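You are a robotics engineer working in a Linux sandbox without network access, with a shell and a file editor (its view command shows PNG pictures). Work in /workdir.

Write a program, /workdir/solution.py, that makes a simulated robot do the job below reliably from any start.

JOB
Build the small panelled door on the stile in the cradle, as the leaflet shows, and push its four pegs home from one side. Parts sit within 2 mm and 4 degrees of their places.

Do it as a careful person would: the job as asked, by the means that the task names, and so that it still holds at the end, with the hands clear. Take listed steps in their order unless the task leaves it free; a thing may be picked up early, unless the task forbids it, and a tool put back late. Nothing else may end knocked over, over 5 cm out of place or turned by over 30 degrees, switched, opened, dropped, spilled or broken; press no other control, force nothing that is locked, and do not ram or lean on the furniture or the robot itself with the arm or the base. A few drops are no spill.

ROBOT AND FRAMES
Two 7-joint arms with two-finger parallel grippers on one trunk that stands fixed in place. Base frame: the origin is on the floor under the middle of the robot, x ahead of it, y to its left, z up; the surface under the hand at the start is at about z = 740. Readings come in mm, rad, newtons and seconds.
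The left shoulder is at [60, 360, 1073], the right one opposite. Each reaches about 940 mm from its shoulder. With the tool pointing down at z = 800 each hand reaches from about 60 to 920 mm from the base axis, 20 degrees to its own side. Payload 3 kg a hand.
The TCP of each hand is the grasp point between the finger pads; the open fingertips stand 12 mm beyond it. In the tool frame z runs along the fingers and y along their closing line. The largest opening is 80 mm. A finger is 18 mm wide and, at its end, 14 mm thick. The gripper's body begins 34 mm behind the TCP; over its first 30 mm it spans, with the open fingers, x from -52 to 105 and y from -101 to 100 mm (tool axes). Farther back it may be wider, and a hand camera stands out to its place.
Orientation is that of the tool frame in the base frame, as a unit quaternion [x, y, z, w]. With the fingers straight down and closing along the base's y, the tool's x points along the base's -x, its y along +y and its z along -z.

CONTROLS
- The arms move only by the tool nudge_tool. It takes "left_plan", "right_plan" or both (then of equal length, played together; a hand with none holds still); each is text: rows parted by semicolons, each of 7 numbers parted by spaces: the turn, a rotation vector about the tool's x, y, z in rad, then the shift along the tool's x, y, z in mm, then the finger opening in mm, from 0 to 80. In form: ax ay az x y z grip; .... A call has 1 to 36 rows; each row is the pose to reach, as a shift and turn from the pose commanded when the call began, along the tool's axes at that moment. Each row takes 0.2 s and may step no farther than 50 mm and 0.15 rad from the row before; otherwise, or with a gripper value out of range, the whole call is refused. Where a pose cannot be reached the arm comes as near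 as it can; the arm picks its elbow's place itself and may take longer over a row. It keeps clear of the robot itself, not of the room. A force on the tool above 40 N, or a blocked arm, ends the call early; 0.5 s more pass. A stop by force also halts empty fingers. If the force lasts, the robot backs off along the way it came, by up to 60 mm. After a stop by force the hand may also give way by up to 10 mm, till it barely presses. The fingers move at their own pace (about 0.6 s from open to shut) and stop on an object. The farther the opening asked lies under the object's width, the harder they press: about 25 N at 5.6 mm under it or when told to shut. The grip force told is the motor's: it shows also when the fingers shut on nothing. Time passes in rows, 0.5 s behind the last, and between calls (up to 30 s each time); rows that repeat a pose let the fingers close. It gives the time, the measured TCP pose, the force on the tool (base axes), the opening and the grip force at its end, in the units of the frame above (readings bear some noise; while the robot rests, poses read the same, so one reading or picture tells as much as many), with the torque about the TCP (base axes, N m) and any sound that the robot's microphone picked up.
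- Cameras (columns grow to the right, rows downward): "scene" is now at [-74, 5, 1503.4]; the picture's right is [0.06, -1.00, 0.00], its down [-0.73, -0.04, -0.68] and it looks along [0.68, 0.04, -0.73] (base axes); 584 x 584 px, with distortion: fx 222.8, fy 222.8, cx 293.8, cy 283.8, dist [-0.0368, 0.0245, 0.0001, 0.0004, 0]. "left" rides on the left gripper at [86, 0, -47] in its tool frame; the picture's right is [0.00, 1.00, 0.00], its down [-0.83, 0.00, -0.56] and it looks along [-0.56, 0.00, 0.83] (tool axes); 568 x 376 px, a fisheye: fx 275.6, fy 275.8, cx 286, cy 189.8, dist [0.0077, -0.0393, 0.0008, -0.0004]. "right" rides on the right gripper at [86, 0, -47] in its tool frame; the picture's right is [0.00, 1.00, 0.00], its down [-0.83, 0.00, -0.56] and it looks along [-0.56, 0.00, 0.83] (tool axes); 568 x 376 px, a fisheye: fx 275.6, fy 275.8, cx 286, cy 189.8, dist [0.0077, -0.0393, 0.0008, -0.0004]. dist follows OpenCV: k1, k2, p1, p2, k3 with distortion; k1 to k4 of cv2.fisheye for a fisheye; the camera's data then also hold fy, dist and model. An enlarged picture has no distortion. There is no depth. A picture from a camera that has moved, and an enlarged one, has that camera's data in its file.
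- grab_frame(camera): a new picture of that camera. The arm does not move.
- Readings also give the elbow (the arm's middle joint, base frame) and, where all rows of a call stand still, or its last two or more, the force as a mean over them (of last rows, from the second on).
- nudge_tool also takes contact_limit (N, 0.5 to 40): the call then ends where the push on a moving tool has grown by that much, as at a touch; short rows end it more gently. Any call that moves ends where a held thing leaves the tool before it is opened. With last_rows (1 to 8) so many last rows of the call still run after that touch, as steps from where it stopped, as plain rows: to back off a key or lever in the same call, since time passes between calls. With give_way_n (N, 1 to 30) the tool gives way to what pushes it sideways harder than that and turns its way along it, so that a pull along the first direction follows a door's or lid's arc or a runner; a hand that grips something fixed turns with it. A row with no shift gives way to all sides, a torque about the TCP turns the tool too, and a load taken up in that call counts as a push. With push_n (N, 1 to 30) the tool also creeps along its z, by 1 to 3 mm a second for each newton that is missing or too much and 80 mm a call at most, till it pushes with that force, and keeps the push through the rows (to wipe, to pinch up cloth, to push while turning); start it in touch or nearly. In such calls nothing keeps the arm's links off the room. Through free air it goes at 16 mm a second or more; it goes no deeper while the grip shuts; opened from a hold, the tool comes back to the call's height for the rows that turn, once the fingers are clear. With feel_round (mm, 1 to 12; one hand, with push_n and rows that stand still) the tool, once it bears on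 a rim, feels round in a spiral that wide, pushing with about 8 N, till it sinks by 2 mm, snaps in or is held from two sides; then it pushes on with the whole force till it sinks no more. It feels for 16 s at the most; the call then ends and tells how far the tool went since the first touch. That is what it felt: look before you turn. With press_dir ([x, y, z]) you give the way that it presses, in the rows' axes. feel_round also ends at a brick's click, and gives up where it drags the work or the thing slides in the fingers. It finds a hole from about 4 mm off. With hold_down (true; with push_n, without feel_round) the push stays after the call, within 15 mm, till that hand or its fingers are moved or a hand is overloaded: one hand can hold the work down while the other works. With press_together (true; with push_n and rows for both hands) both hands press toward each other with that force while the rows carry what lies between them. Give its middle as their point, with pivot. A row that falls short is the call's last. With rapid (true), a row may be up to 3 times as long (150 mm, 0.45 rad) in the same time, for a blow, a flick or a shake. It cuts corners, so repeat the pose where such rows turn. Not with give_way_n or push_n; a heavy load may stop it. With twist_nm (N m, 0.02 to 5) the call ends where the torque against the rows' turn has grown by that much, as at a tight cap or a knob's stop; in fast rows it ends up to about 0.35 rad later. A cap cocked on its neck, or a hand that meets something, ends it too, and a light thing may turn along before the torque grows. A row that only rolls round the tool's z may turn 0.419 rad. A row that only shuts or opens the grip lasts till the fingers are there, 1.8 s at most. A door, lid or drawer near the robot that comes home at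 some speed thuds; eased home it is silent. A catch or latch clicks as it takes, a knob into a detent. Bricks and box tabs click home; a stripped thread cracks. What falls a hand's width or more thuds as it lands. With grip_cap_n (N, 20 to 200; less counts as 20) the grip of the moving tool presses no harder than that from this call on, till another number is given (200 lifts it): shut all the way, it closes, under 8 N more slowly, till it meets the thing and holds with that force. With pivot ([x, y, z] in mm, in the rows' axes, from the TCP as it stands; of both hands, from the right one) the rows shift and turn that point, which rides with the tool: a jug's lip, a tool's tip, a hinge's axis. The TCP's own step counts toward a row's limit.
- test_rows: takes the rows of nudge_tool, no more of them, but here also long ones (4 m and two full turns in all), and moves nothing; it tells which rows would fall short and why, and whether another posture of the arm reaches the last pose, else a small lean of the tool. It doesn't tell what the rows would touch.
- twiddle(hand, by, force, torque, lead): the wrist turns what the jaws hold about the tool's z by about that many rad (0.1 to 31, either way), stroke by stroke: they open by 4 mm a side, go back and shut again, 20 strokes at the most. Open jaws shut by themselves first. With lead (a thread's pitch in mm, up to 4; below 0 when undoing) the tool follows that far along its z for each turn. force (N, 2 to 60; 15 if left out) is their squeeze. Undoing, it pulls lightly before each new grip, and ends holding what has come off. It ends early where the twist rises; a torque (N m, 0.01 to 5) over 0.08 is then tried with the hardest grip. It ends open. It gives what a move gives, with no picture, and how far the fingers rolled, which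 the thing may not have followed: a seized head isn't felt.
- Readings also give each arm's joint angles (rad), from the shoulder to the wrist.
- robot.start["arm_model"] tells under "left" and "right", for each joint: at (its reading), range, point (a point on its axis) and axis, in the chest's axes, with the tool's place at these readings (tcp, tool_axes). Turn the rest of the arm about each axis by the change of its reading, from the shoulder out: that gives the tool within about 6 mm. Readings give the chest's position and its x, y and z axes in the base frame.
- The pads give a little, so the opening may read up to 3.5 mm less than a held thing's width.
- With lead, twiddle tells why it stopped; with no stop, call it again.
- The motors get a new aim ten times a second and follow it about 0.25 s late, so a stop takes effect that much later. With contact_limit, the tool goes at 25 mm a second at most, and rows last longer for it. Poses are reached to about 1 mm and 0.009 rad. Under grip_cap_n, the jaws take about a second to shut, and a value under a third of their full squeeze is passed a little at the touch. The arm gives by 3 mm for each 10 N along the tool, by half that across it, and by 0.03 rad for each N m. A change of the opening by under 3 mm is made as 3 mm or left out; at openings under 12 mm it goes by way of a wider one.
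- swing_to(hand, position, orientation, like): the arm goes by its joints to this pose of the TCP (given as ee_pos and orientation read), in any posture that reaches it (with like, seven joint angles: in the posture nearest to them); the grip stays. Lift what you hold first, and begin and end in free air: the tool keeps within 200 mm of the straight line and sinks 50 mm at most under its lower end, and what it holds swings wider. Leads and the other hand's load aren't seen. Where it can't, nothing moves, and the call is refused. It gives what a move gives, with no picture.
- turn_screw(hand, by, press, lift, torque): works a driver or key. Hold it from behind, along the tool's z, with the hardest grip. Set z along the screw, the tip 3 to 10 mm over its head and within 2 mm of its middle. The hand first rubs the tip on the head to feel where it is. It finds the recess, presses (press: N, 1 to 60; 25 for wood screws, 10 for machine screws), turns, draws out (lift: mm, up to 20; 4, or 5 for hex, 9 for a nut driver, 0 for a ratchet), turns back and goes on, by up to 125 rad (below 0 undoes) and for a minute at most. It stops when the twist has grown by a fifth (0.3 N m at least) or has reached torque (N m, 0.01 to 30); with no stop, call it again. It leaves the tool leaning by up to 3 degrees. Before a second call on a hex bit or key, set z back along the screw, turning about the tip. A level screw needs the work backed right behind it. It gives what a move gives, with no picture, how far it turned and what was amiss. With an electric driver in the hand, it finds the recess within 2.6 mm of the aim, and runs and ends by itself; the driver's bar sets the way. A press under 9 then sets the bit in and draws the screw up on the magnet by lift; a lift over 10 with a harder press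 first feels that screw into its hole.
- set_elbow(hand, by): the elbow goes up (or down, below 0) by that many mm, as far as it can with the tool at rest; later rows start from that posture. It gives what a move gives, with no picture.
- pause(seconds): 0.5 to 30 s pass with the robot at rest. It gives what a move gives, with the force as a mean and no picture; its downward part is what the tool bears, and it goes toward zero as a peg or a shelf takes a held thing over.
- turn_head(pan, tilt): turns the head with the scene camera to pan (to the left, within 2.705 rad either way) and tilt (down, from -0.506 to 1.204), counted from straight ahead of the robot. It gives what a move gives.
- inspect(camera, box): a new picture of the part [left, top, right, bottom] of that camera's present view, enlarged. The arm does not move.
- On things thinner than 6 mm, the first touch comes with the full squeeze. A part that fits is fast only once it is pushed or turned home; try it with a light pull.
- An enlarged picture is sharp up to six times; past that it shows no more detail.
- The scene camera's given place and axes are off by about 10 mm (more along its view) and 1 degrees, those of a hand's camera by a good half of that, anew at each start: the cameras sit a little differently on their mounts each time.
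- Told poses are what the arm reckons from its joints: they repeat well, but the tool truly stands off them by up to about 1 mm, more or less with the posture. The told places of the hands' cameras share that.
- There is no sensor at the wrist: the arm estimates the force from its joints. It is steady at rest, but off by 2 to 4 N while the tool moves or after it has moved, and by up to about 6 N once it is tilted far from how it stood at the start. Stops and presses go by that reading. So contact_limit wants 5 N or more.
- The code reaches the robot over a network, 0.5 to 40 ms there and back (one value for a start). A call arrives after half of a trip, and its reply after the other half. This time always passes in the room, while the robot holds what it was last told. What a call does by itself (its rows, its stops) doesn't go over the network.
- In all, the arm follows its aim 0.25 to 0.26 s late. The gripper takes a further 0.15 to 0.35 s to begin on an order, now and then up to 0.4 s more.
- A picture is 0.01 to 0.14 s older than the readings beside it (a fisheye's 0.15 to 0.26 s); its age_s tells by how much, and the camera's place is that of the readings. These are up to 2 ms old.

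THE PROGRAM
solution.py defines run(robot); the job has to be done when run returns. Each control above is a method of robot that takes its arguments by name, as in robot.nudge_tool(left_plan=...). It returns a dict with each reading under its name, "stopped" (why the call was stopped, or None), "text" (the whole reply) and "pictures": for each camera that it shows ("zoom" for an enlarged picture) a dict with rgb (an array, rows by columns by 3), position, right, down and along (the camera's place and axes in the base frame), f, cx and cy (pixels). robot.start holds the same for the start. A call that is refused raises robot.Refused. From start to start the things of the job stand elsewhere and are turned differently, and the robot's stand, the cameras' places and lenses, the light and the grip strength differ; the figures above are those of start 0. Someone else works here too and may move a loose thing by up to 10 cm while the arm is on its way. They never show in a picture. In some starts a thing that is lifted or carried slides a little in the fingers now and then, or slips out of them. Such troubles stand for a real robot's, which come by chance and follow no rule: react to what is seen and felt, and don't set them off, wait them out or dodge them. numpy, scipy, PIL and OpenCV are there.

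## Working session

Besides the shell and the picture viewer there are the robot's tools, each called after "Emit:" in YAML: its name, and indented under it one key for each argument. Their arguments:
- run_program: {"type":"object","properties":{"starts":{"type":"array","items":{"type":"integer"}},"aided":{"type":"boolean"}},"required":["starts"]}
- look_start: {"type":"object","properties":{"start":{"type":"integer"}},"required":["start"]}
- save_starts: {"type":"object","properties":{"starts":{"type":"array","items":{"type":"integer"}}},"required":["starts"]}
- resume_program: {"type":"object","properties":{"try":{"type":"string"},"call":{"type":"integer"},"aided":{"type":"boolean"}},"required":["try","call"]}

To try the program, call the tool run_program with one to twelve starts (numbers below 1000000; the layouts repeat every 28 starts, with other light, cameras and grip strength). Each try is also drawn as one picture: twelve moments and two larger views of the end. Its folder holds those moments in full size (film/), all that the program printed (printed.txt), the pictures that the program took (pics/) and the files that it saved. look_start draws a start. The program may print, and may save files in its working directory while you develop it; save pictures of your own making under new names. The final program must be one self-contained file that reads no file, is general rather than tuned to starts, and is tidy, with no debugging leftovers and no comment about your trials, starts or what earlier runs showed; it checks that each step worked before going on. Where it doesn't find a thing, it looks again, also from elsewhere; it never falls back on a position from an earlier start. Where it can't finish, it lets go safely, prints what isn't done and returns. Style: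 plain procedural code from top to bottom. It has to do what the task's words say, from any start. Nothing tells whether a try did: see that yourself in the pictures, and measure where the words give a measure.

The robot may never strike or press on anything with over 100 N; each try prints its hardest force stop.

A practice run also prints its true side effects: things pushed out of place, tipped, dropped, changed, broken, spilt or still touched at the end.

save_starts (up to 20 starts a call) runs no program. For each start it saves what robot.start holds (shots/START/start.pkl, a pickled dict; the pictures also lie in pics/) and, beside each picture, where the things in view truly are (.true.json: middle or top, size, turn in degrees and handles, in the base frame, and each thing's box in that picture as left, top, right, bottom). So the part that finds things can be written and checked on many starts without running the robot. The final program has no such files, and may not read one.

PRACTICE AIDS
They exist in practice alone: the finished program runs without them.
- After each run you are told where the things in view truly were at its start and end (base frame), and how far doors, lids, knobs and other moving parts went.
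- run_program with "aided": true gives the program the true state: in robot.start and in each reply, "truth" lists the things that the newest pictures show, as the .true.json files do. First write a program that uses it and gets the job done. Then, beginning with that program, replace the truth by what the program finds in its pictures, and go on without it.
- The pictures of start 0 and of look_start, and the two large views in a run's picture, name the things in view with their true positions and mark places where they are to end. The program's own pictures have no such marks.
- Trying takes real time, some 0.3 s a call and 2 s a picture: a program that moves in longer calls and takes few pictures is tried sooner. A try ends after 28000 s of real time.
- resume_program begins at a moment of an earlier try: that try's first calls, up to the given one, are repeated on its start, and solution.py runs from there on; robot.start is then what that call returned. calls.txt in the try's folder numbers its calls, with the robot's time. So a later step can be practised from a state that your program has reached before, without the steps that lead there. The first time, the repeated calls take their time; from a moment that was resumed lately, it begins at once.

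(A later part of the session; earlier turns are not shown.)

```bash
cd /workdir && cat src/60_*.py
```

```text
# ---------------------------------------------------------------- choosing grips and postures

PLAY = 10           # the jaws open this much wider than the part
STAND_OFF = 70      # the hand looks at a part from this far before it takes it
SCOOP_OPENING = 44  # the jaws' opening as a finger goes under a panel
HAND_OVER = 4       # what passing a part to the other hand costs against other choices


def face_grips(shape, axis, middle, half, spots, price=0):
    """Tool poses on a part, with widths and costs, that close along an axis on a block with the pads at the spots."""
    axes = np.roll(np.eye(3), 1 - axis, axis=1)
    turns = (frame(axes) @ spin(Y, np.arange(0, 360, 15))[:, None] @ np.array(HALF_TURNS[::2])).reshape(-1, 4, 4)
    tools = (frame(p=spots)[:, None] @ turns @ shift(z=-3)).reshape(-1, 4, 4)
    on_face, once_slid = ((abs(carry(tools, PADS - slide * Z) - middle) <= half).all(2).mean(1) for slide in (0, 12))
    palm = box_gap(put_balls(tools, PALM), (frame(p=-shape['boxes'][:, 0]), shape['boxes'][:, 1]))
    cost = price + 1.5 - 1.1 * on_face - .4 * once_slid + (norm(tools[:, :3, 3], axis=1) / 70) ** 2 + np.maximum(0, 8 - palm) / 12
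    good = (on_face >= .55) & (palm > 3)
    return dict(tool=tools[good], width=np.full(good.sum(), 2. * half[axis]), cost=cost[good])


def grips_of(kind):
    shape = SHAPES[kind]
    middle, half = shape['boxes'][0]
    if kind == 'peg':
        slanted = [spin(X, roll) @ shift(-14.5) @ spin(Y, 90 + tilt) @ spin(Z, 180) @ shift(z=-3)
                   for roll, tilt in grid((0, -11, 11, -22, 22), (30, 35, 60))]
        by_the_tips = [shift(-8.5 - 5 * (a >= 0), 0, 12 * np.cos(a) + 9 * abs(np.sin(a)) - 3.7) @ frame(turn(Y, np.pi - a)) @ S
                       for a in np.radians(np.arange(-45, 46, 15)) for S in HALF_TURNS[::2]]
        tools = np.array(slanted + by_the_tips)
        sets = [dict(tool=tools, width=np.full(len(tools), 13.), cost=1 + abs(tools[:, 2, 1]) + (tools[:, 2, 3] > 6) * (4 + 2 * tools[:, 2, 2]))]
    elif kind == 'panel':
        sets = [face_grips(shape, 0, middle, (7, 28.5, 38), grid([0], (-22, -8, 0, 8, 22), (-34, -29, 29, 34)))]
    elif kind == 'stile':
        along = (-70, -25, 0, 25, 70)
        sets = [face_grips(shape, 0, middle, half, grid([0], along, (-8, 0, 8))),
                face_grips(shape, 2, middle, half, grid((-4, 4), along, [0]))]
    else:
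        along = (-40, -20, 0, 20, 40)
        sets = [face_grips(shape, 1, middle, half, grid((-6, -2, 2, 6), [0], along)),
                face_grips(shape, 0, middle, half, grid([0], (-10, 0, 10), along))]
        for z in (-68, 68):
            sets += [face_grips(shape, 0, (0, 0, z), (3.9, 13, 14), [(0, 0, z)], 1),
                     face_grips(shape, 1, (0, 0, z), (12, 13, 14), grid((-3, 3), [0], [z]), 2)]
    return {key: np.concatenate([grips[key] for grips in sets]) for key in sets[0]}


GRIPS = {kind: grips_of(kind) for kind in SYMMETRIES}


def swept_hand(width):
    """Balls that cover a hand as it comes up to a part of this width, shuts, opens and leaves."""
    spheres = hand_balls(width + PLAY)
    fingers = spheres[len(PALM):]
    return np.r_[spheres, hand_balls(width)[len(PALM):], fingers - [0, 0, 15, 0], fingers - [0, 0, 30, 0], spheres - [0, 0, 45, 0]]


def crowding(hand, tools, widths, boxes, stroke, margin=2.2):
    """A cost for each tool pose and its straight stroke: infinite out of reach or where the hand would touch something."""
    cost = np.zeros(len(tools))
    shifts = frame(p=np.linspace(0, 1, 2 + int(norm(stroke) / 45))[:, None] * stroke)
    for T in shifts[[0, -1]]:
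        local = rotate(flip(tools[:, :3, :3]), arms[hand]['points'][0] - carry(T, tools[:, :3, 3])) + [0, 0, 207]
        cost[(np.hypot(norm(local[:, :2], axis=1) - 88, local[:, 2]) > 716) | (local[:, 2] > 520)] = np.inf
    for width in set(widths):
        for k, T in enumerate(shifts):
            live = np.flatnonzero(np.isfinite(cost) & (widths == width))
            if len(live):
                spheres = put_balls(T @ tools[live], hand_balls(width) if k else swept_hand(width))
                gaps = np.array([box_gap(part, boxes) for part in np.split(spheres, [len(PALM)], 1)])
                cost[live] = np.maximum(cost[live], np.where(gaps < margin, np.inf, np.maximum(0, 1.33 - gaps / [[6], [3.6]])).sum(0))
    return cost


def boxes_near(point, skip):
    to_box, half = obstacles(skip)
    near = norm(np.maximum(abs(carry(to_box, [point])[:, 0]) - half, 0), axis=1) < 330
    return to_box[near], half[near]


def reaches_into(name, other, lifts=(0,)):
    """How deep a part reaches into the bulk of another, at most, when it is lifted by these heights."""
    skin = carry(pose_of(name), shape_of(name)['skin'])
    return depth_inside(np.concatenate([skin + z * Z for z in lifts]), obstacles(set(things) - {other}))


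def wedge_of(name):
    """If the part is one of two rails that stick together: the one with its tenon in the other's groove, and that other."""
    rails = [rail for rail in loose() if 'rail' in rail and not things[rail].get('lost')]
    pairs = [pair for pair in itertools.permutations(rails, 2) if name in pair]
    return next((pair for pair in pairs if reaches_into(*pair) > 4.5 or any(things[rail].get('rides') == pair for rail in pair)), ())


def lever_of(wedge):
    """The direction in which the first of two wedged rails stands out from the second."""
    A, B = (pose_of(name) for name in wedge)
    return A[:3, 2] * np.sign(A[:3, 2] @ (A - B)[:3, 3])


def hinge_of(wedge):
    """The frame about whose x two wedged rails turn. Its y points from the groove to the rail that sticks in it."""
    A, B = (pose_of(name) for name in wedge)
    side = np.sign(carry(inv(B), A[:3, 3])[1])
    tip = carry(inv(B), A[:3, 3] - 70 * lever_of(wedge))
    return B @ shift(0, 16 * side, tip[2]) @ spin(Z, 90 - 90 * side)


def ways_in(name, goals):
    """The goals, each with every turn of the part that leaves it looking the same."""
    return [dict(goal, pose=goal['pose'] @ S, turn=S) for goal in goals for S in SYMMETRIES[things[name]['kind']]]


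def placing_costs(name, hand, grips, goals, margin=2.2):
    """For each goal and grip, how hard it is to put the part there, before the arm's posture is known.

    With a peg the hand leans to its own side, so that the other hand can look between its pads and the door."""
    costs = np.zeros((len(goals), len(grips['width'])))
    for k, goal in enumerate(goals):
        tools, boxes = goal['pose'] @ grips['tool'], boxes_near(goal['pose'][:3, 3], [name])
        costs[k] = goal['cost'] + crowding(hand, tools, grips['width'], boxes, -goal['way'] * (goal['depth'] + 35), margin)
        if things[name]['kind'] == 'peg':
            costs[k] += np.maximum(0, tools[:, 1, 2] * SIDE[hand] - tools[:, 2, 2] / 2)
    return costs


def held_costs(name, goals, margin):
    """The same for the grip in which a part is held now."""
    grip = dict(tool=inv(things[name]['grip'])[None], width=np.array([things[name]['width']]))
    return placing_costs(name, things[name]['hand'], grip, goals, margin)[:, 0]


def plan_placing(name, hand, tool, goals, costs):
    """The cheapest goal for a part held at tool: cost, goal and the posture in which to arrive before it."""
    best, other = (np.inf, None, None), resting_arm(OTHER[hand])
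    for k in np.argsort(costs):
        if costs[k] + .1 < best[0]:
            goal, T = goals[k], goals[k]['pose'] @ tool
            poses = [frame(p=-goal['way'] * back) @ T for back in np.linspace(goal['depth'] + 35, 0, 2 + goal['depth'] // 60)]
            cost, posture = best_posture(hand, poses + [T @ shift(z=-45)], obstacles([name]), other)
            best = min(best, (costs[k] + cost, goal, posture), key=lambda b: b[0])
    return best


def cheapest_grip(name, hand, costs, goals, plan_taking, ceiling=np.inf):
    """Weighs grips by what plan_taking(index) asks for them and by what is still to do with the part afterwards.

    The part is kept from coming so near the hand's camera that it blinds it."""
    grips = GRIPS[things[name]['kind']]
    lens = (pose_of(name) @ grips['tool'] @ CAMERA @ arms[hand]['lens'])[:, None, :3, 3]
    costs = costs + np.maximum(0, 19 + depth_inside(lens, obstacles(set(things) - {name})))
    for tool in things[name].get('failed', ()):
        costs = costs + 2 * (abs(grips['tool'] - tool) / [.4, .4, .4, 12] < 1).all((1, 2))
    if wedge_of(name):
        outer = grips['tool'][:, 2, 3] * np.sign(pose_of(name)[:3, 2] @ lever_of(wedge_of(name)))
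        costs = costs + (68 - outer) / 7 + 8 * abs(grips['tool'][:, 0, 1]) + 2 * (name == wedge_of(name)[0])
    live = np.flatnonzero(np.isfinite(costs))
    placing = placing_costs(name, hand, {key: rows[live] for key, rows in grips.items()}, goals)
    passing = np.inf if things[name]['kind'] == 'peg' else HAND_OVER
    passing = passing + np.maximum(0, 1 - norm(grips['tool'][live, :3, 3], axis=1) / 40)
    least = costs[live] + np.minimum(placing.min(0, initial=np.inf), passing)
    best, found = (ceiling, None), 0
    for k in np.argsort(least):
        if least[k] + .3 < best[0] and found < 25:
            onward = min(plan_placing(name, hand, grips['tool'][live[k]], goals, placing[:, k])[0], passing[k])
            if costs[live[k]] + onward < best[0]:
                cost, plan = plan_taking(live[k])
                found += np.isfinite(cost)
                if costs[live[k]] + onward + cost < best[0]:
                    best = costs[live[k]] + onward + cost, dict(plan, hand=hand, width=grips['width'][live[k]],
                                                                tool=grips['tool'][live[k]])
    return best


def in_block(name):
    return things[name]['kind'] == 'peg' and reaches_into(name, 'jig') > 6


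def way_out(name):
    """How a part leaves its place: a peg in the peg block along its axis, all else upwards."""
    return -35 * pose_of(name)[:3, 0] if in_block(name) else 60 * Z


def plan_pick(name, goals, without=()):
    """The cost and plan of the best way to pick a part up. At the edge of its reach the hand takes it askew, and it settles in the jaws."""
    if things[name]['kind'] == 'peg':
        set_pose(name, pose_of(name) @ frame(turn(X, -np.arctan2(*pose_of(name)[2, 1:3]))))
    grips, T, stroke = GRIPS[things[name]['kind']], pose_of(name), way_out(name)
    boxes, best = boxes_near(T[:3, 3], [name, *without]), (np.inf, None)
    for size in (0, 6, 9, 12, 15, 18) if things[name]['kind'] != 'peg' else [0]:
        for hand, skew in itertools.product(HANDS, {size, -size}):
            tools = T @ grips['tool'] @ shift(z=3) @ spin(X, skew) @ shift(z=-3)
            costs = grips['cost'] + size / 6 + crowding(hand, tools, grips['width'] + size / 3, boxes, stroke)
            other = resting_arm(OTHER[hand])

            def plan_taking(k):
                poses = [tools[k] @ shift(z=-STAND_OFF), tools[k], frame(p=stroke) @ tools[k]]
                cost, posture = best_posture(hand, poses, obstacles(without), other)
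                return cost, dict(posture=posture, skew=skew)
            best = min(best, cheapest_grip(name, hand, costs, goals, plan_taking, best[0]), key=lambda b: b[0])
        if best[0] < size / 6 + 3 + HAND_OVER:
            break
    return best


def plan_hand_over(name, goals):
    """The best grip for the other hand, and postures in which the two hands meet over the bench.

    Two wedged rails are offered so that their weight folds them together."""
    thing, grips = things[name], GRIPS[things[name]['kind']]
    giver, taker, held = thing['hand'], OTHER[thing['hand']], inv(thing['grip'])
    rotations = Rotation.random(3000, random_state=0).as_matrix()
    boxes, giver_hand = obstacles(held_by(giver)), put_balls(held, swept_hand(thing['width']))
    for other in set(held_by(giver)) - {name}:
        skin = carry(held @ things[other]['grip'], shape_of(other)['skin'])
        giver_hand = np.r_[giver_hand, np.c_[skin, np.full(len(skin), -8)]]
    middle = carry(pose_of('jig'), (-190, 0, 190)) * [1, .3, 1]
    upright = rotations[:, 2] @ (inv(pose_of(name)) @ hinge_of(thing['rides']))[:3, 1] if thing.get('rides') else 0

    def plan_taking(k):
        tool, best = grips['tool'][k], (np.inf, None)
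        gap = ball_gap(put_balls(tool, swept_hand(grips['width'][k])), giver_hand)
        if gap < 10:
            return best
        natural = sum(rotations @ T[:3, 2] @ (.5, -.7 * SIDE[hand], -.5) for hand, T in ((giver, held), (taker, tool)))
        for T in frame(rotations[np.argsort(-natural - upright)[:12]], middle):
            if box_gap(put_balls(T, np.r_[giver_hand, put_balls(tool, swept_hand(40))]), boxes) > 30:
                cost, offer = best_posture(giver, [T @ held, T @ held @ shift(z=-STAND_OFF)], boxes)
                if cost < best[0]:
                    more, posture = best_posture(taker, [T @ tool @ shift(z=-STAND_OFF), T @ tool], boxes, arm_balls(giver, offer))
                    best = min(best, (cost + more, dict(offer=offer, posture=posture, skew=0)), key=lambda b: b[0])
        return best[0] + max(0, 25 - gap) / 15, best[1]
    apart_enough = norm(grips['tool'][:, :3, 3] - held[:3, 3], axis=1) > 30
    return cheapest_grip(name, taker, np.where(apart_enough, grips['cost'], np.inf), goals, plan_taking)[1]


def plan_touch(name, base, rolls, stroke, keep_off=None):
    """The hand, posture and tool pose in which shut fingertips come along the z of base to its origin, for a stroke from there.

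    keep_off names the hands that may do it, each with balls that cover the other arm."""
    way, boxes, best = base[:3, 2], boxes_near(base[:3, 3], [name]), (np.inf, None)
    changes = grid(rolls, (0, 15, -15, 30, -30, 45, -45))
    tools = base @ spin(Z, changes[:, 0]) @ spin(Y, changes[:, 1]) @ frame(p=np.sign(changes[:, 1:]) * 8 * X - 12 * Z)
    rides_up = tools[:, :3, 2] @ (stroke - way * (way @ stroke)) > .3 * norm(stroke)
    unfit = rides_up | (box_gap(put_balls(tools, PALM), obstacles(set(things) - {name})) < 3)
    for hand, other in (keep_off or {hand: resting_arm(OTHER[hand]) for hand in HANDS}).items():
        crowded = [crowding(hand, tools, np.full(len(tools), -PLAY / 2), boxes, leg) for leg in (-way * 40, stroke)]
        too_near = ball_gap(put_balls(tools, swept_hand(0)), other) < 12
        costs = np.where(unfit | too_near, np.inf, abs(changes[:, 1]) / 20 + np.maximum(*crowded))
        for k in np.argsort(costs)[:40]:
            if costs[k] < best[0]:
                poses = [frame(p=leg) @ tools[k] for leg in (-way * 45, way * 8, stroke + way * 8)]
                cost, posture = best_posture(hand, poses, obstacles(), other)
                best = min(best, (costs[k] + cost, dict(hand=hand, posture=posture, tool=tools[k], way=way, stroke=stroke)), key=lambda b: b[0])
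    return best[1]


def tipped_up(degrees):
    """A panel's pose, from lying flat, once it has rocked on its raised field and turned on about the end that is down."""
    return shift(-7, 0, -38) @ spin(Y, 13) @ shift(4, 0, -18) @ spin(Y, degrees - 13) @ shift(3, 0, 56)


def scoop_path(roll):
    """Tool poses, from a flat panel, that put a finger under its raised end, stand it up and come to a grip on it."""
    stages = ((13, 41, 19, -60), (13, 41, 19, 5), (22, 32, 19, 5), (44, 14, 19, 5), (66, 0, 19, 6), (66, 0, 19, 24), (78, 0, 1, 25))
    return np.array([tipped_up(degrees) @ shift(-1, 0, 58) @ spin(Y, skew) @ shift(above, 0, -depth) @ DOWN @ spin(Z, roll)
                     for degrees, skew, above, depth in stages])


def plan_scoop(name):
    """For a panel that lies flat, and is too wide for the jaws: which hand presses which end down, and how the other comes."""
    best, boxes = (np.inf, None), boxes_near(pose_of(name)[:3, 3], [name])
    for S, hand, roll in itertools.product(HALF_TURNS, HANDS, (90, -90)):
        flat = pose_of(name) @ S
        if things[name]['kind'] == 'panel' and flat[2, 0] > .998 and len(set(over_board(corners_of(name)))) == 1:
            tools = flat @ scoop_path(roll)
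            cost, posture = best_posture(hand, [*tools, shift(z=60) @ tools[-1]], obstacles())
            if cost < best[0] and box_gap(put_balls(tools, hand_balls(SCOOP_OPENING)), boxes).min() > 0:
                other = np.r_[arm_balls(hand, posture), np.concatenate(put_balls(tools[:3], hand_balls(SCOOP_OPENING)))]
                press = plan_touch(name, flat @ shift(3, 0, -54) @ spin(Y, -90), range(0, 360, 30), -5 * Z, {OTHER[hand]: other})
                best = (cost, dict(hand=hand, posture=posture, turn=S, roll=roll, press=press)) if press else best
    return best[1]


def laid_flat(name, T):
    """The pose nearest to T in which a part lies on the board or the bench."""
    up = abs(T[2, :3]).argmax()
    R = Rotation.align_vectors([Z], [T[:3, up] * np.sign(T[2, up])])[0].as_matrix() @ T[:3, :3]
    return frame(R, (*T[:2, 3], BENCH + 12 * over_board(T[:3, 3]) + shape_of(name)['corners'][:, up].max()))


def ways_to_slide(name):
    """Level directions for a lying part, each with a spot for the fingertips and whether that is on top of it or behind it."""
    T, boxes = pose_of(name), shape_of(name)['boxes']
    up = abs(T[2, :3]).argmax()
    middle, half = boxes[0]
    sides = [sign * T[:3, axis] * half[axis] for axis in {0, 1, 2} - {up} for sign in (-1, 1)]
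    ways = [unit(side * [1, 1, 0]) for side in sides]
    behind = [(way, carry(T, middle) - side - 19 * way + (half[up] - 5.5) * Z, False) for way, side in zip(ways, sides) if abs(side[2]) < 4]
    middle, half = boxes[boxes[:, 1, up].argmax()]
    top = carry(T, middle) + T[:3, up] * np.sign(T[2, up]) * half[up]
    spots = [top + k * T[:3, half.argmax()] * min(half.max(), 60) for k in (0, -.7, .7)]
    return behind + [(way, spot, True) for way in ways + [-X] for spot in spots if things[name]['kind'] != 'peg']


def plan_shove(name, goals):
    """The shortest level push or pull that takes a lying part to where it can be picked up, or None."""
    T, kind, boxes, useless = pose_of(name), things[name]['kind'], obstacles([name]), set()
    for distance, (way, spot, on_top) in itertools.product(range(25, 210, 20), ways_to_slide(name)):
        end = laid_flat(name, frame(p=way * distance) @ T)
        passed = np.array([frame(p=way * mm) @ T for mm in range(5, distance + 15, 5)] + [end])
        free = (*way, distance) not in useless and depth_inside(carry(passed, shape_of(name)['skin']), boxes).max() < 4
        base, stroke = frame(np.c_[np.cross(Z, way), way, -Z], spot), way * (distance + 12 * (not on_top))
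        plan = free and plan_touch(name, base, range(0, 360, 30 if on_top or kind == 'peg' else 90), stroke)
        if plan:
            set_pose(name, end)
            helps = plan_scoop(name) if kind == 'panel' else plan_pick(name, ways_in(name, goals))[1]
            set_pose(name, T)
            useless.add((*way, distance))
            if helps:
                return dict(plan, on_top=on_top)


def viewpoint(hand, points, azimuth, elevation, distance, later=(), along=None):
    """A posture from which the hand's camera sees the points, as nearly as can be from the given side.

    later are poses that the other hand will take: it must keep off them all, and see past the first.
    along is a line that the view should not stray far from."""
    target, boxes, best = np.mean(points, 0), obstacles(held_by(hand)), (np.inf, None)
    other = [arm_balls(OTHER[hand], q) for q in [None] + [q for T in later for q in nearest_posture(OTHER[hand], T)]]
    hiding, screens = np.concatenate(other[:2]), {name: pose_of(name) for name in standing() if later}
    keep_off = np.concatenate([arm_balls(OTHER[hand], load=True)] + other[1:])
    changes = grid(np.arange(-60, 61, 15), (0, -12, 12, 24) + (-24,) * (along is not None), (0, -30, 30), (8, -6, 20))
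    costs = abs(changes - [0, 0, 0, 8]) @ (1 / 40, 1 / 30, 1 / 100, 1 / 50)
    aiming = frame(np.array([[0, 0, 1], [1, 0, 0], [0, 1, 0.]]))
    for cost, (aside, up, roll, dip) in zip(np.sort(costs), changes[np.argsort(costs)]):
        C = frame(p=target) @ spin(Z, azimuth + aside) @ spin(Y, elevation + up) @ aiming @ shift(z=-distance)
        cost += 0 if along is None else 8 * max(0, .65 - abs(C[:3, 2] @ along))
        if cost + .1 < best[0]:
            T = C @ spin(X, -dip) @ spin(Z, roll) @ inv(CAMERA)
            spheres = put_balls(T, hand_balls(80))
            if box_gap(spheres, boxes) > 25 and ball_gap(spheres, keep_off) > 25:
                cost += 4 * (1 - in_sight(points, C[:3, 3], hiding, screens).mean())
                strained, posture = best_posture(hand, [T], boxes, keep_off)
                best = min(best, (cost + strained, posture), key=lambda b: b[0])
    return best[1]
```

```bash
cd /workdir && cat src/65_*.py src/70_*.py
```

```text
# ---------------------------------------------------------------- looking

def look(robot, hand, *subjects):
    """A wide picture from where the hand stands, or one round the first set of points, and one round each further set."""
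    note(robot.pause(seconds=.5))
    shots = []
    for points in subjects:
        low, high = np.array([98, 0]), np.array([474, 376])
        if points is not None:
            Q = carry(inv(arms[hand]['pose'] @ CAMERA @ arms[hand]['lens']), points)
            uv = np.clip((286, 190) + 276 * unit(Q[:, :2]) * np.arctan2(norm(Q[:, :2], axis=1), Q[:, 2])[:, None], low, high)
            half = np.clip(np.ptp(uv, axis=0).max() / 2 + 8, 48, 150)
            middle = np.clip((uv.min(0) + uv.max(0)) / 2, low + half, high - half)
            low, high = middle - half, middle + half
        shots.append(robot.inspect(camera=hand, box=[int(v) for v in (*low, *high)])['pictures']['zoom'])
    return make_view(hand, shots)


def corners_of(name):
    return carry(pose_of(name), shape_of(name)['corners'])


def patch(centre, radius):
    return centre + grid((-radius, radius), (-radius, radius), [0])


def survey(robot, hand, centre, radius, sides):
    """Views of a round area from several sides, each an azimuth and an elevation."""
    views = []
    rest(robot, OTHER[hand])
    for azimuth, elevation in sides:
        posture = viewpoint(hand, patch(centre, radius / 2), azimuth, elevation, 190 + radius)
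        if posture is not None:
            travel(robot, hand, posture)
            views.append(look(robot, hand, patch(centre, radius), *(patch(p, radius * .4) for p in patch(centre, radius * .4))))
    return views


def find_jig(robot):
    """Finds the jig with the parts that stand on it, and calibrates the cameras. Returns the left hand's views."""
    for hand in HANDS:
        rest(robot, hand)
    for pan in (0, 20, -20):
        views = []
        for hand in HANDS:
            if pan:
                glide(robot, hand, forward(hand, resting_posture(hand))[0] @ spin(Z, pan) @ spin(Y, 15))
            views.append(look(robot, hand, None))
        board = find_board(views)
        if board is not None:
            things['jig'] = dict(kind='jig', pose=board)
            things.update({name: dict(kind=kind, pose=board @ T) for name, (kind, T) in ON_THE_JIG.items()})
            views = survey(robot, 'right', carry(board, (-20, -230, 40)), 150, ((0, 35), (-55, 55), (70, 55), (0, 80)))
            left = survey(robot, 'left', carry(board, (-10, 330, 20)), 210, ((0, 68), (60, 55), (-45, 50), (-95, 60)))
            if calibrate(views + left):
                learn_board_colour(views + left)
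                return left
    raise Setback('the jig was not found')


def weigh_rails(views, names):
    """Adds what the views tell of holes and grooves, then makes one rail the middle one and turns the grooves right."""
    rails = [name for name in things if 'rail' in name]
    for name in names:
        things[name]['votes'] = things[name].get('votes', 0) + rail_evidence(views, name)
    middle = max(rails, key=lambda name: things[name]['votes'][0] - things[name]['votes'][1:].max())
    for name in rails:
        thing = things[name]
        if not thing.get('joint'):
            thing['kind'] = 'middle rail' if name == middle else 'end rail'
            if thing['kind'] == 'end rail' and thing['votes'][2] > thing['votes'][1]:
                set_pose(name, pose_of(name) @ spin(Z, 180))
                thing['votes'] = thing['votes'][[0, 2, 1]]


def find_parts(robot, kinds, centre, views=()):
    """Looks for loose parts, given as name -> kind: near the centre first, then over the whole bench."""
    areas = [centre] + list(carry(pose_of('jig'), grid((-60, -260), (330, 0, -330), [20])))
    for needed, area in itertools.product(FOUND, sorted(areas, key=lambda p: norm(p - centre))):
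        if not views:
            views = survey(robot, 'left' if area[1] > 0 else 'right', area, 210, ((0, 68), (60, 55), (-60, 55), (0, 45)))
            settle(views)
        guesses = {}
        for name, kind in kinds.items():
            if name not in things:
                guesses[kind] = guesses.get(kind) or guess_poses(views, SHAPES[kind], area, 330)
                if pick_out(views, name, kind, guesses[kind], needed) > needed and 'rail' in name:
                    things[name]['votes'] = rail_evidence(views, name)
        if all(name in things for name in kinds):
            adjust(views, [[name] for name in kinds])
            return weigh_rails(views, [])
        views = ()
    raise Setback('not found: ' + ', '.join(name for name in kinds if name not in things))


def view_suits(view):
    votes = np.concatenate([support([view], name) for name in standing()])
    return votes.sum() / (len(votes) + 150)


def settle(views):
    """Places each view by the things it shows, follows the jig, which stands loose, and measures how the door's parts lean."""
    door = ['stile'] + list(fitted().values())
    set_pose('stile', pose_of('jig') @ ON_THE_JIG['stile'][1])
    for joint in [joint for joint in JOINTS if joint in fitted()]:
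        set_pose(fitted()[joint], frame(p=-way_into(joint) * things[fitted()[joint]]['proud']) @ seat_of(joint))
    for view in views:
        found = []
        for mm in (0, 2.5, 7):
            if max(found, default=[0])[0] < (.62 if mm < 5 else .42):
                view['slack'] = np.zeros(6)
                if mm:
                    place_view(view, mm, .25)
                adjust([view], width=1.2, slack=(1.2 + mm / 2, .22))
                found.append((view_suits(view) - max(mm / 80, norm(view['slack'][:3]) / 40 - .03), list(view['slack'])))
        view['slack'] = np.array(max(found)[1])
    riders = [name for name in standing() if over_board(pose_of(name)[:3, 3])]
    pushed = np.mean([norm(view['slack'][:3]) for view in views]) > 1.6 and max(map(view_suits, views)) > .52
    adjust(views, [riders], spread=((5, 5, .1), (.005, .005, .7)) if pushed else ((.6, .6, .1), (.005, .005, .06)))
    adjust(views, [[name] for name in door], width=.7, spread=(.3, .3))
    for view in views:
        mount = CAMERA @ arms[view['hand']]['lens']
        arms[view['hand']]['error'] = mount @ twist(view['slack']) @ inv(mount)


def slides(name):
    """Poses to which a held part may have slid between the pads, or a riding one turned, as changes in its own frame."""
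    if things[name].get('rides'):
        hinge = inv(pose_of(name)) @ hinge_of(things[name]['rides'])
        steps = grid([0], [0], np.arange(-8, 9, 2), np.arange(-60, 61), (-3, 0, 3))
        return hinge @ frame(p=steps[:, :3]) @ spin(X, steps[:, 3]) @ spin(Z, steps[:, 4]) @ inv(hinge)
    pads = inv(things[name]['grip']) @ shift(z=3)
    reach = min(1, shape_of(name)['radius'] / 60)
    steps = grid(np.arange(-15, 16, 1.5) * reach, [0], np.arange(-9, 22, 1.5) * reach, np.arange(-30, 31, 1.5))
    return pads @ frame(turn(Y, np.radians(steps[:, 3])), steps[:, :3]) @ inv(pads)


def skids(name, stroke):
    """Poses to which a part that lies may have been pushed by a stroke, as changes in its own frame."""
    steps, T = grid(np.linspace(0, 1, int(norm(stroke) / 2)), np.arange(-20, 21, 2), np.arange(-24, 25, 2)), pose_of(name)
    end = laid_flat(name, frame(p=stroke) @ T)
    middles = end[:3, 3] - steps[:, :1] * stroke + steps[:, 1:2] * unit(np.cross(Z, stroke))
    return inv(T) @ frame(turn(Z, np.radians(steps[:, 2])) @ end[:3, :3], middles)


def refit(views, name, changes=None, mm=2, degrees=2):
    """Measures a part anew where it is thought to be, or after the likeliest of the changes; tells how well it then suits."""
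    settle(views)
    shape, starts, found = shape_of(name), [pose_of(name)], []
    if changes is not None:
        others = pose_of(name) @ changes
        others = others[np.argsort(-likeness(views, shape, others, 100))[:200]]
        for T in others[np.argsort(-likeness(views, shape, others, 600))[:40]]:
            if len(starts) < 4 and min(largest_gap(name, T, start) for start in starts) > 3:
                starts.append(T)
    for T in starts:
        set_pose(name, T)
        search(views, [name], mm, degrees)
        for width in (1, .6):
            adjust(views, [[name]], [], width, (mm * .7, degrees * .7), slack=None)
        found.append((suits(views, name) - (.05 if found else 0), pose_of(name)))
    score, T = max(found, key=lambda f: f[0])
    set_pose(name, T if score > SEEN else starts[0])
    return score


def largest_gap(name, A, B):
    """How far the farthest corner of a part moves from one pose to the other."""
    return norm(carry(A, shape_of(name)['corners']) - carry(B, shape_of(name)['corners']), axis=1).max()


def as_told(hand, T):
    """The pose that the arm must be told for its tool to stand at T."""
    return T @ inv(arms[hand]['error'])


# ---------------------------------------------------------------- handling a part

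def check_hold(name):
    """Raises a setback if the jaws have lost the part."""
    hand = things[name]['hand']
    for held in held_by(hand):
        things[held]['width'] = arms[hand]['gap']
        if arms[hand]['gap'] < 2.5:
            let_go(held, lost=True)
    if not held_by(hand):
        raise Setback('the %s slipped out of the jaws' % name)


def release(robot, hand):
    """Opens the jaws a little and backs out."""
    for name in held_by(hand):
        let_go(name)
    set_jaws(robot, hand, max(arms[hand]['gap'] + PLAY + 1, 13))
    glide(robot, hand, arms[hand]['aim'] @ shift(z=-45), 8)


def lift_askew(robot, hand, normal, stroke):
    """Draws a part that is pinched askew out of its slot: leaning against the pinch, so that it does not wedge."""
    aim = arms[hand]['aim']
    lean = frame(p=3 * np.sign(normal @ aim[:3, 2]) * normal) @ aim
    glide(robot, hand, lean)
    glide(robot, hand, frame(p=stroke) @ lean, 15)
    glide(robot, hand, frame(p=stroke * 1.1) @ lean, grip_cap_n=200)


def check_neighbours(view, name):
    """Raises a setback if the view shows that another loose part has left its place."""
    for other in set(loose()) & set(standing()) - {name}:
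        votes = support([view], other)
        if len(votes) > 150 and votes.mean() < .3:
            things[other]['lost'] = refit([view], other, None, 4, 4) < SEEN
            raise Setback('the %s has moved' % other)


def close_in(robot, name, plan):
    """Looks at the part from close by and shuts the jaws on it, where it lies or in the other hand."""
    hand, thing, giver = plan['hand'], things[name], things[name].get('hand')
    set_jaws(robot, hand, plan['width'] + PLAY + abs(plan['skew']) / 3)
    travel(robot, hand, plan['posture'])
    expected = pose_of(name)
    view = look(robot, hand, None, corners_of(name))
    if giver:
        check_hold(name)
    if refit([view], name, slides(name) if giver else None, 2.5 if giver else 2) < SEEN + .15 * bool(thing.get('rides')):
        thing['lost'] = not giver
        if thing.get('rides'):
            things[carried()]['awkward'] = True
        raise Setback('the %s is not where it was' % name)
    if max(apart(expected, pose_of(name))) > 6:
        raise Setback('the %s has moved' % name)
    if not giver:
        check_neighbours(view, name)
    target = as_told(hand, pose_of(name) @ plan['tool'] @ shift(z=3) @ spin(X, plan['skew']) @ shift(z=-3))
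    glide(robot, hand, target @ shift(z=-45), grip_cap_n=20 if plan['skew'] else 200)
    if not glide(robot, hand, target, 4, contact_limit=10):
        glide(robot, hand, target @ shift(z=-STAND_OFF))
        thing['failed'] = thing.get('failed', []) + [plan['tool']]
        raise Setback('the hand met something on its way to the %s' % name)
    set_jaws(robot, hand, 0)
    if not -4.5 < arms[hand]['gap'] - plan['width'] < 2 + abs(plan['skew']) / 3:
        release(robot, hand)
        thing['failed'] = thing.get('failed', []) + [plan['tool']]
        raise Setback('the jaws did not close on the %s' % name)
    thing.update(pose=pose_of(name), hand=hand, grip=inv(plan['tool']), rides=False, failed=[])


def lift(robot, name, plan):
    """Takes a part from where it lies. What is wedged in it rides along."""
    hand, stroke, wedge = plan['hand'], way_out(name), wedge_of(name)
    rest(robot, OTHER[hand])
    close_in(robot, name, plan)
    tool = things[name]['pose'] @ plan['tool']
    for rider in set(wedge) - {name}:
        things[rider].update(grip=inv(tool) @ pose_of(rider), hand=hand, rides=wedge)
    if plan['skew']:
        lift_askew(robot, hand, tool[:3, 1], stroke)
    else:
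        glide(robot, hand, frame(p=stroke) @ arms[hand]['aim'], 5)
    study_grip(robot, name)
    between_pads = depth_inside(carry(tool_of(hand), PADS)[:, None], obstacles(set(things) - {name})) > 0
    if between_pads.mean() < .3 and things[name]['kind'] != 'peg':
        push(robot, hand, -Z, norm(stroke), 8)
        release(robot, hand)
        raise Setback('the %s slid down to the fingertips' % name)
    if wedge:
        raise Setback('the %s sticks to another rail' % name)


def lever_apart(robot, name, wedge):
    """With each of two wedged rails in a hand: folds them together till a shoulder levers the tenon out."""
    hand, host = things[name]['hand'], wedge[wedge[0] == name]
    arm, lever = arms[hand], lever_of(wedge)
    own, other = (pose_of(rail)[:3, 2] * np.sign(pose_of(rail)[:3, 2] @ lever) for rail in (name, host))
    axis, hinge = unit(np.cross(own, other)), frame(p=hinge_of(wedge)[:3, 3])
    folded = hinge @ spin(axis, max(0, np.degrees(np.arccos(own @ other)) - 31)) @ inv(hinge) @ arm['aim']
    glide(robot, hand, folded, 2)
    way, shoulder = unit((arms[OTHER[hand]]['pose'] - folded)[:3, 3]), frame(p=14 * (own + other)) @ hinge
    for _ in range(4):
        peak = 0
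        for step in range(1, 30):
            glide(robot, hand, frame(p=way * 2 * step) @ shoulder @ spin(axis, min(2 * step, 16)) @ inv(shoulder) @ folded, 1.5)
            peak = max(peak, norm(arm['force']))
            if peak > 36 or norm(arm['force']) < peak - 6:
                break
        glide(robot, hand, folded, 3)
        free = push(robot, hand, -way, 35, 12)
        if free:
            break
    slipped = [rail for rail in wedge if arms[things[rail]['hand']]['gap'] < 2.5]
    if slipped or not free:
        rider = (slipped or [name])[0]
        keeper = OTHER[things[rider]['hand']]
        release(robot, OTHER[keeper])
        things[rider].update(grip=inv(tool_of(keeper)) @ pose_of(rider), hand=keeper, rides=wedge)
        raise Setback('the rails would not come apart')


def hand_over(robot, name, goals):
    """The free hand takes a part from the other one, or takes it off the rail that it sticks to."""
    giver, taker, wedge = things[name]['hand'], OTHER[things[name]['hand']], things[name].get('rides')
    plan = not held_by(taker) and plan_hand_over(name, goals)
    if not plan:
        things[carried()]['awkward'] = True
        raise Setback('there is no way to pass on the %s' % name)
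    rest(robot, taker)
    travel(robot, giver, plan['offer'])
    if wedge and study_grip(robot, carried()) > 10:
        raise Setback('the rails have turned in the jaws')
    close_in(robot, name, plan)
    if wedge:
        lever_apart(robot, name, wedge)
    else:
        release(robot, giver)
    rest(robot, giver)
    study_grip(robot, name)


def study_grip(robot, name):
    """Measures how the part sits in the hand, and tells how far it has slid. A rail also shows its groove and hole well from here."""
    hand, before, kind = (things[name][key] for key in ('hand', 'grip', 'kind'))
    view = look(robot, hand, None, corners_of(name))
    check_hold(name)
    seen, after = refit([view], name, slides(name)) > SEEN, things[name]['grip']
    for rider in set(held_by(hand)) - {name}:
        things[rider]['grip'] = after @ inv(before) @ things[rider]['grip']
    if seen and 'rail' in name:
        weigh_rails([view], [name])
    if things[name]['kind'] != kind:
        raise Setback('the %s is of the other kind' % name)
    return largest_gap(name, before, after)


def pick_up(robot, names, goals):
    """Picks up the part that is easiest to bring to one of the goals; tells whether there was one."""
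    plans = {name: plan_pick(name, ways_in(name, goals)) for name in names}
    name = min(plans, key=lambda name: plans[name][0], default=None)
    if name and plans[name][1]:
        lift(robot, name, plans[name][1])
    return bool(carried())


def bring(robot, name, goals):
    """Passes a held part on until a hand can carry it before one of the goals. Returns that goal."""
    thing, goals = things[name], ways_in(name, goals)
    for _ in range(4):
        hand = thing['hand']
        _, goal, posture = plan_placing(name, hand, inv(thing['grip']), goals, held_costs(name, goals, .8))
        if goal:
            rest(robot, OTHER[hand])
            travel(robot, hand, posture)
            thing['grip'] = thing['grip'] @ inv(goal['turn'])
            return dict(goal, pose=goal['pose'] @ inv(goal['turn']))
        hand_over(robot, name, goals)
    thing['awkward'] = True
    raise Setback('there is no way to bring the %s to its place' % name)


def put_fingertips(robot, name, plan):
    """Brings shut fingertips to just before their spot at a part. Returns the pose to be told for that spot."""
    hand, before = plan['hand'], pose_of(name)
    rest(robot, OTHER[hand])
    set_jaws(robot, hand, 0)
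    travel(robot, hand, plan['posture'])
    view = look(robot, hand, None, corners_of(name))
    if things[name].get('joint'):
        settle([view])
    elif refit([view], name, None, 1, 1) < SEEN:
        things[name]['lost'] = True
        raise Setback('the %s is not where it was' % name)
    touch = as_told(hand, frame(p=(pose_of(name) - before)[:3, 3] * [1, 1, 0]) @ plan['tool'])
    glide(robot, hand, frame(p=-plan['way'] * 6) @ touch, 8, contact_limit=15)
    return touch


def shove(robot, name, plan):
    """Slides a lying part along with the shut fingertips, from behind or pressed on its top."""
    hand, stroke, before = plan['hand'], plan['stroke'], pose_of(name)
    arm, touch = arms[hand], put_fingertips(robot, name, plan)
    glide(robot, hand, touch, 1.5, contact_limit=8)
    if plan['on_top']:
        legs = int(np.ceil(norm(stroke) / 70))
        for _ in range(legs):
            glide(robot, hand, frame(p=stroke / legs) @ arm['aim'], 2, push_n=5, press_dir=(-Z @ touch[:3, :3]).tolist())
    else:
        push(robot, hand, unit(stroke), norm(stroke), 8)
    glide(robot, hand, frame(p=45 * Z - 5 * unit(stroke)) @ arm['aim'], 8)
    view = look(robot, hand, None, corners_of(name) + stroke)
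    things[name]['lost'] = refit([view], name, skids(name, stroke)) < SEEN
    if largest_gap(name, before, pose_of(name)) < 4:
        raise Setback('the %s was not seen to slide' % name)


def scoop(robot, name, plan):
    """Takes up a panel that lies flat: one hand presses an end down, the other stands it up by the raised end and grips it."""
    hand, presser, thing = plan['hand'], OTHER[plan['hand']], things[name]
    touch = put_fingertips(robot, name, plan['press'])
    push(robot, presser, -Z, 14, 6)
    set_pose(name, laid_flat(name, pose_of(name) @ plan['turn']) @ tipped_up(13))
    set_jaws(robot, hand, SCOOP_OPENING)
    travel(robot, hand, plan['posture'])
    rocked = refit([look(robot, hand, None, corners_of(name))], name) > SEEN and pose_of(name)[2, 2] > .17
    flat = laid_flat(name, pose_of(name) @ inv(tipped_up(13)))
    path = as_told(hand, flat @ scoop_path(plan['roll']))
    for T in path[:3] if rocked else ():
        glide(robot, hand, T, 4, contact_limit=8)
    glide(robot, presser, touch @ shift(z=-STAND_OFF), 8)
    if not rocked:
        thing['lost'] = True
        raise Setback('the %s did not tip up' % name)
    rest(robot, presser)
    for T in path[3:]:
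        glide(robot, hand, T, 4, contact_limit=12, grip_cap_n=200)
    set_jaws(robot, hand, 0)
    thing.update(hand=hand, grip=inv(scoop_path(plan['roll'])[-1]) @ tipped_up(78))
    glide(robot, hand, shift(z=60) @ arms[hand]['aim'], 5)
    study_grip(robot, name)


def free_spots(name):
    """Places on the bench before the board, clear of the other parts, the nearest first."""
    spots = carry(pose_of('jig'), grid([-265], np.arange(-360, 361, 90), [0]))
    room = -depth_inside(spots[:, None], obstacles([name, 'jig']))
    return spots[np.argsort(norm(spots - pose_of(name)[:3, 3], axis=1) + 10 * np.maximum(0, 170 - room))][:3]


def resting_places(name):
    """Goals at which a part lies flat on the bench."""
    sides = (0, 180) if things[name]['kind'] == 'peg' else (-90, 90)
    lying = [spin(Z, yaw) @ spin(Y, side) for yaw, side in grid(np.arange(0, 180, 30), sides)]
    height = carry(lying[0], shape_of(name)['corners'])[:, 2].max()
    return [dict(pose=frame(p=spot + height * Z) @ T, way=-Z, depth=20, cost=k / 2) for k, spot in enumerate(free_spots(name)) for T in lying]


def put_aside(robot, name):
    """Lays a part down in the open."""
    goals = resting_places(name)
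    if things[name].get('rides'):
        hand_over(robot, name, ways_in(name, goals))
    if not carried() and not pick_up(robot, [name], goals):
        raise Setback('there is no grip on the %s' % name)
    goal, hand = bring(robot, name, goals), things[name]['hand']
    view = look(robot, hand, None, corners_of(name))
    check_hold(name)
    refit([view], name, slides(name))
    glide(robot, hand, as_told(hand, shift(z=5) @ goal['pose'] @ inv(things[name]['grip'])), 8, contact_limit=15)
    push(robot, hand, -Z, 8, 8)
    release(robot, hand)
    things[name]['lost'] = refit([look(robot, hand, None, corners_of(name))], name, None, 3, 3) < SEEN


def set_down(robot, hand):
    """Lowers what a hand holds onto the bench however it hangs in the jaws, and lets go."""
    names = held_by(hand)
    T = frame(p=free_spots(names[0])[0]) @ DOWN
    corners = np.concatenate([carry(things[name]['grip'], shape_of(name)['corners']) for name in names] + [[12 * Z]])
    rest(robot, OTHER[hand])
    cost, posture = best_posture(hand, [shift(z=corners[:, 2].max() + 40) @ T], obstacles(names))
    if np.isfinite(cost):
        travel(robot, hand, posture)
    push(robot, hand, -Z, carry(tool_of(hand), corners)[:, 2].min() - BENCH + 10, 10)
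    for name in names:
        let_go(name, lost=True)
    release(robot, hand)
```

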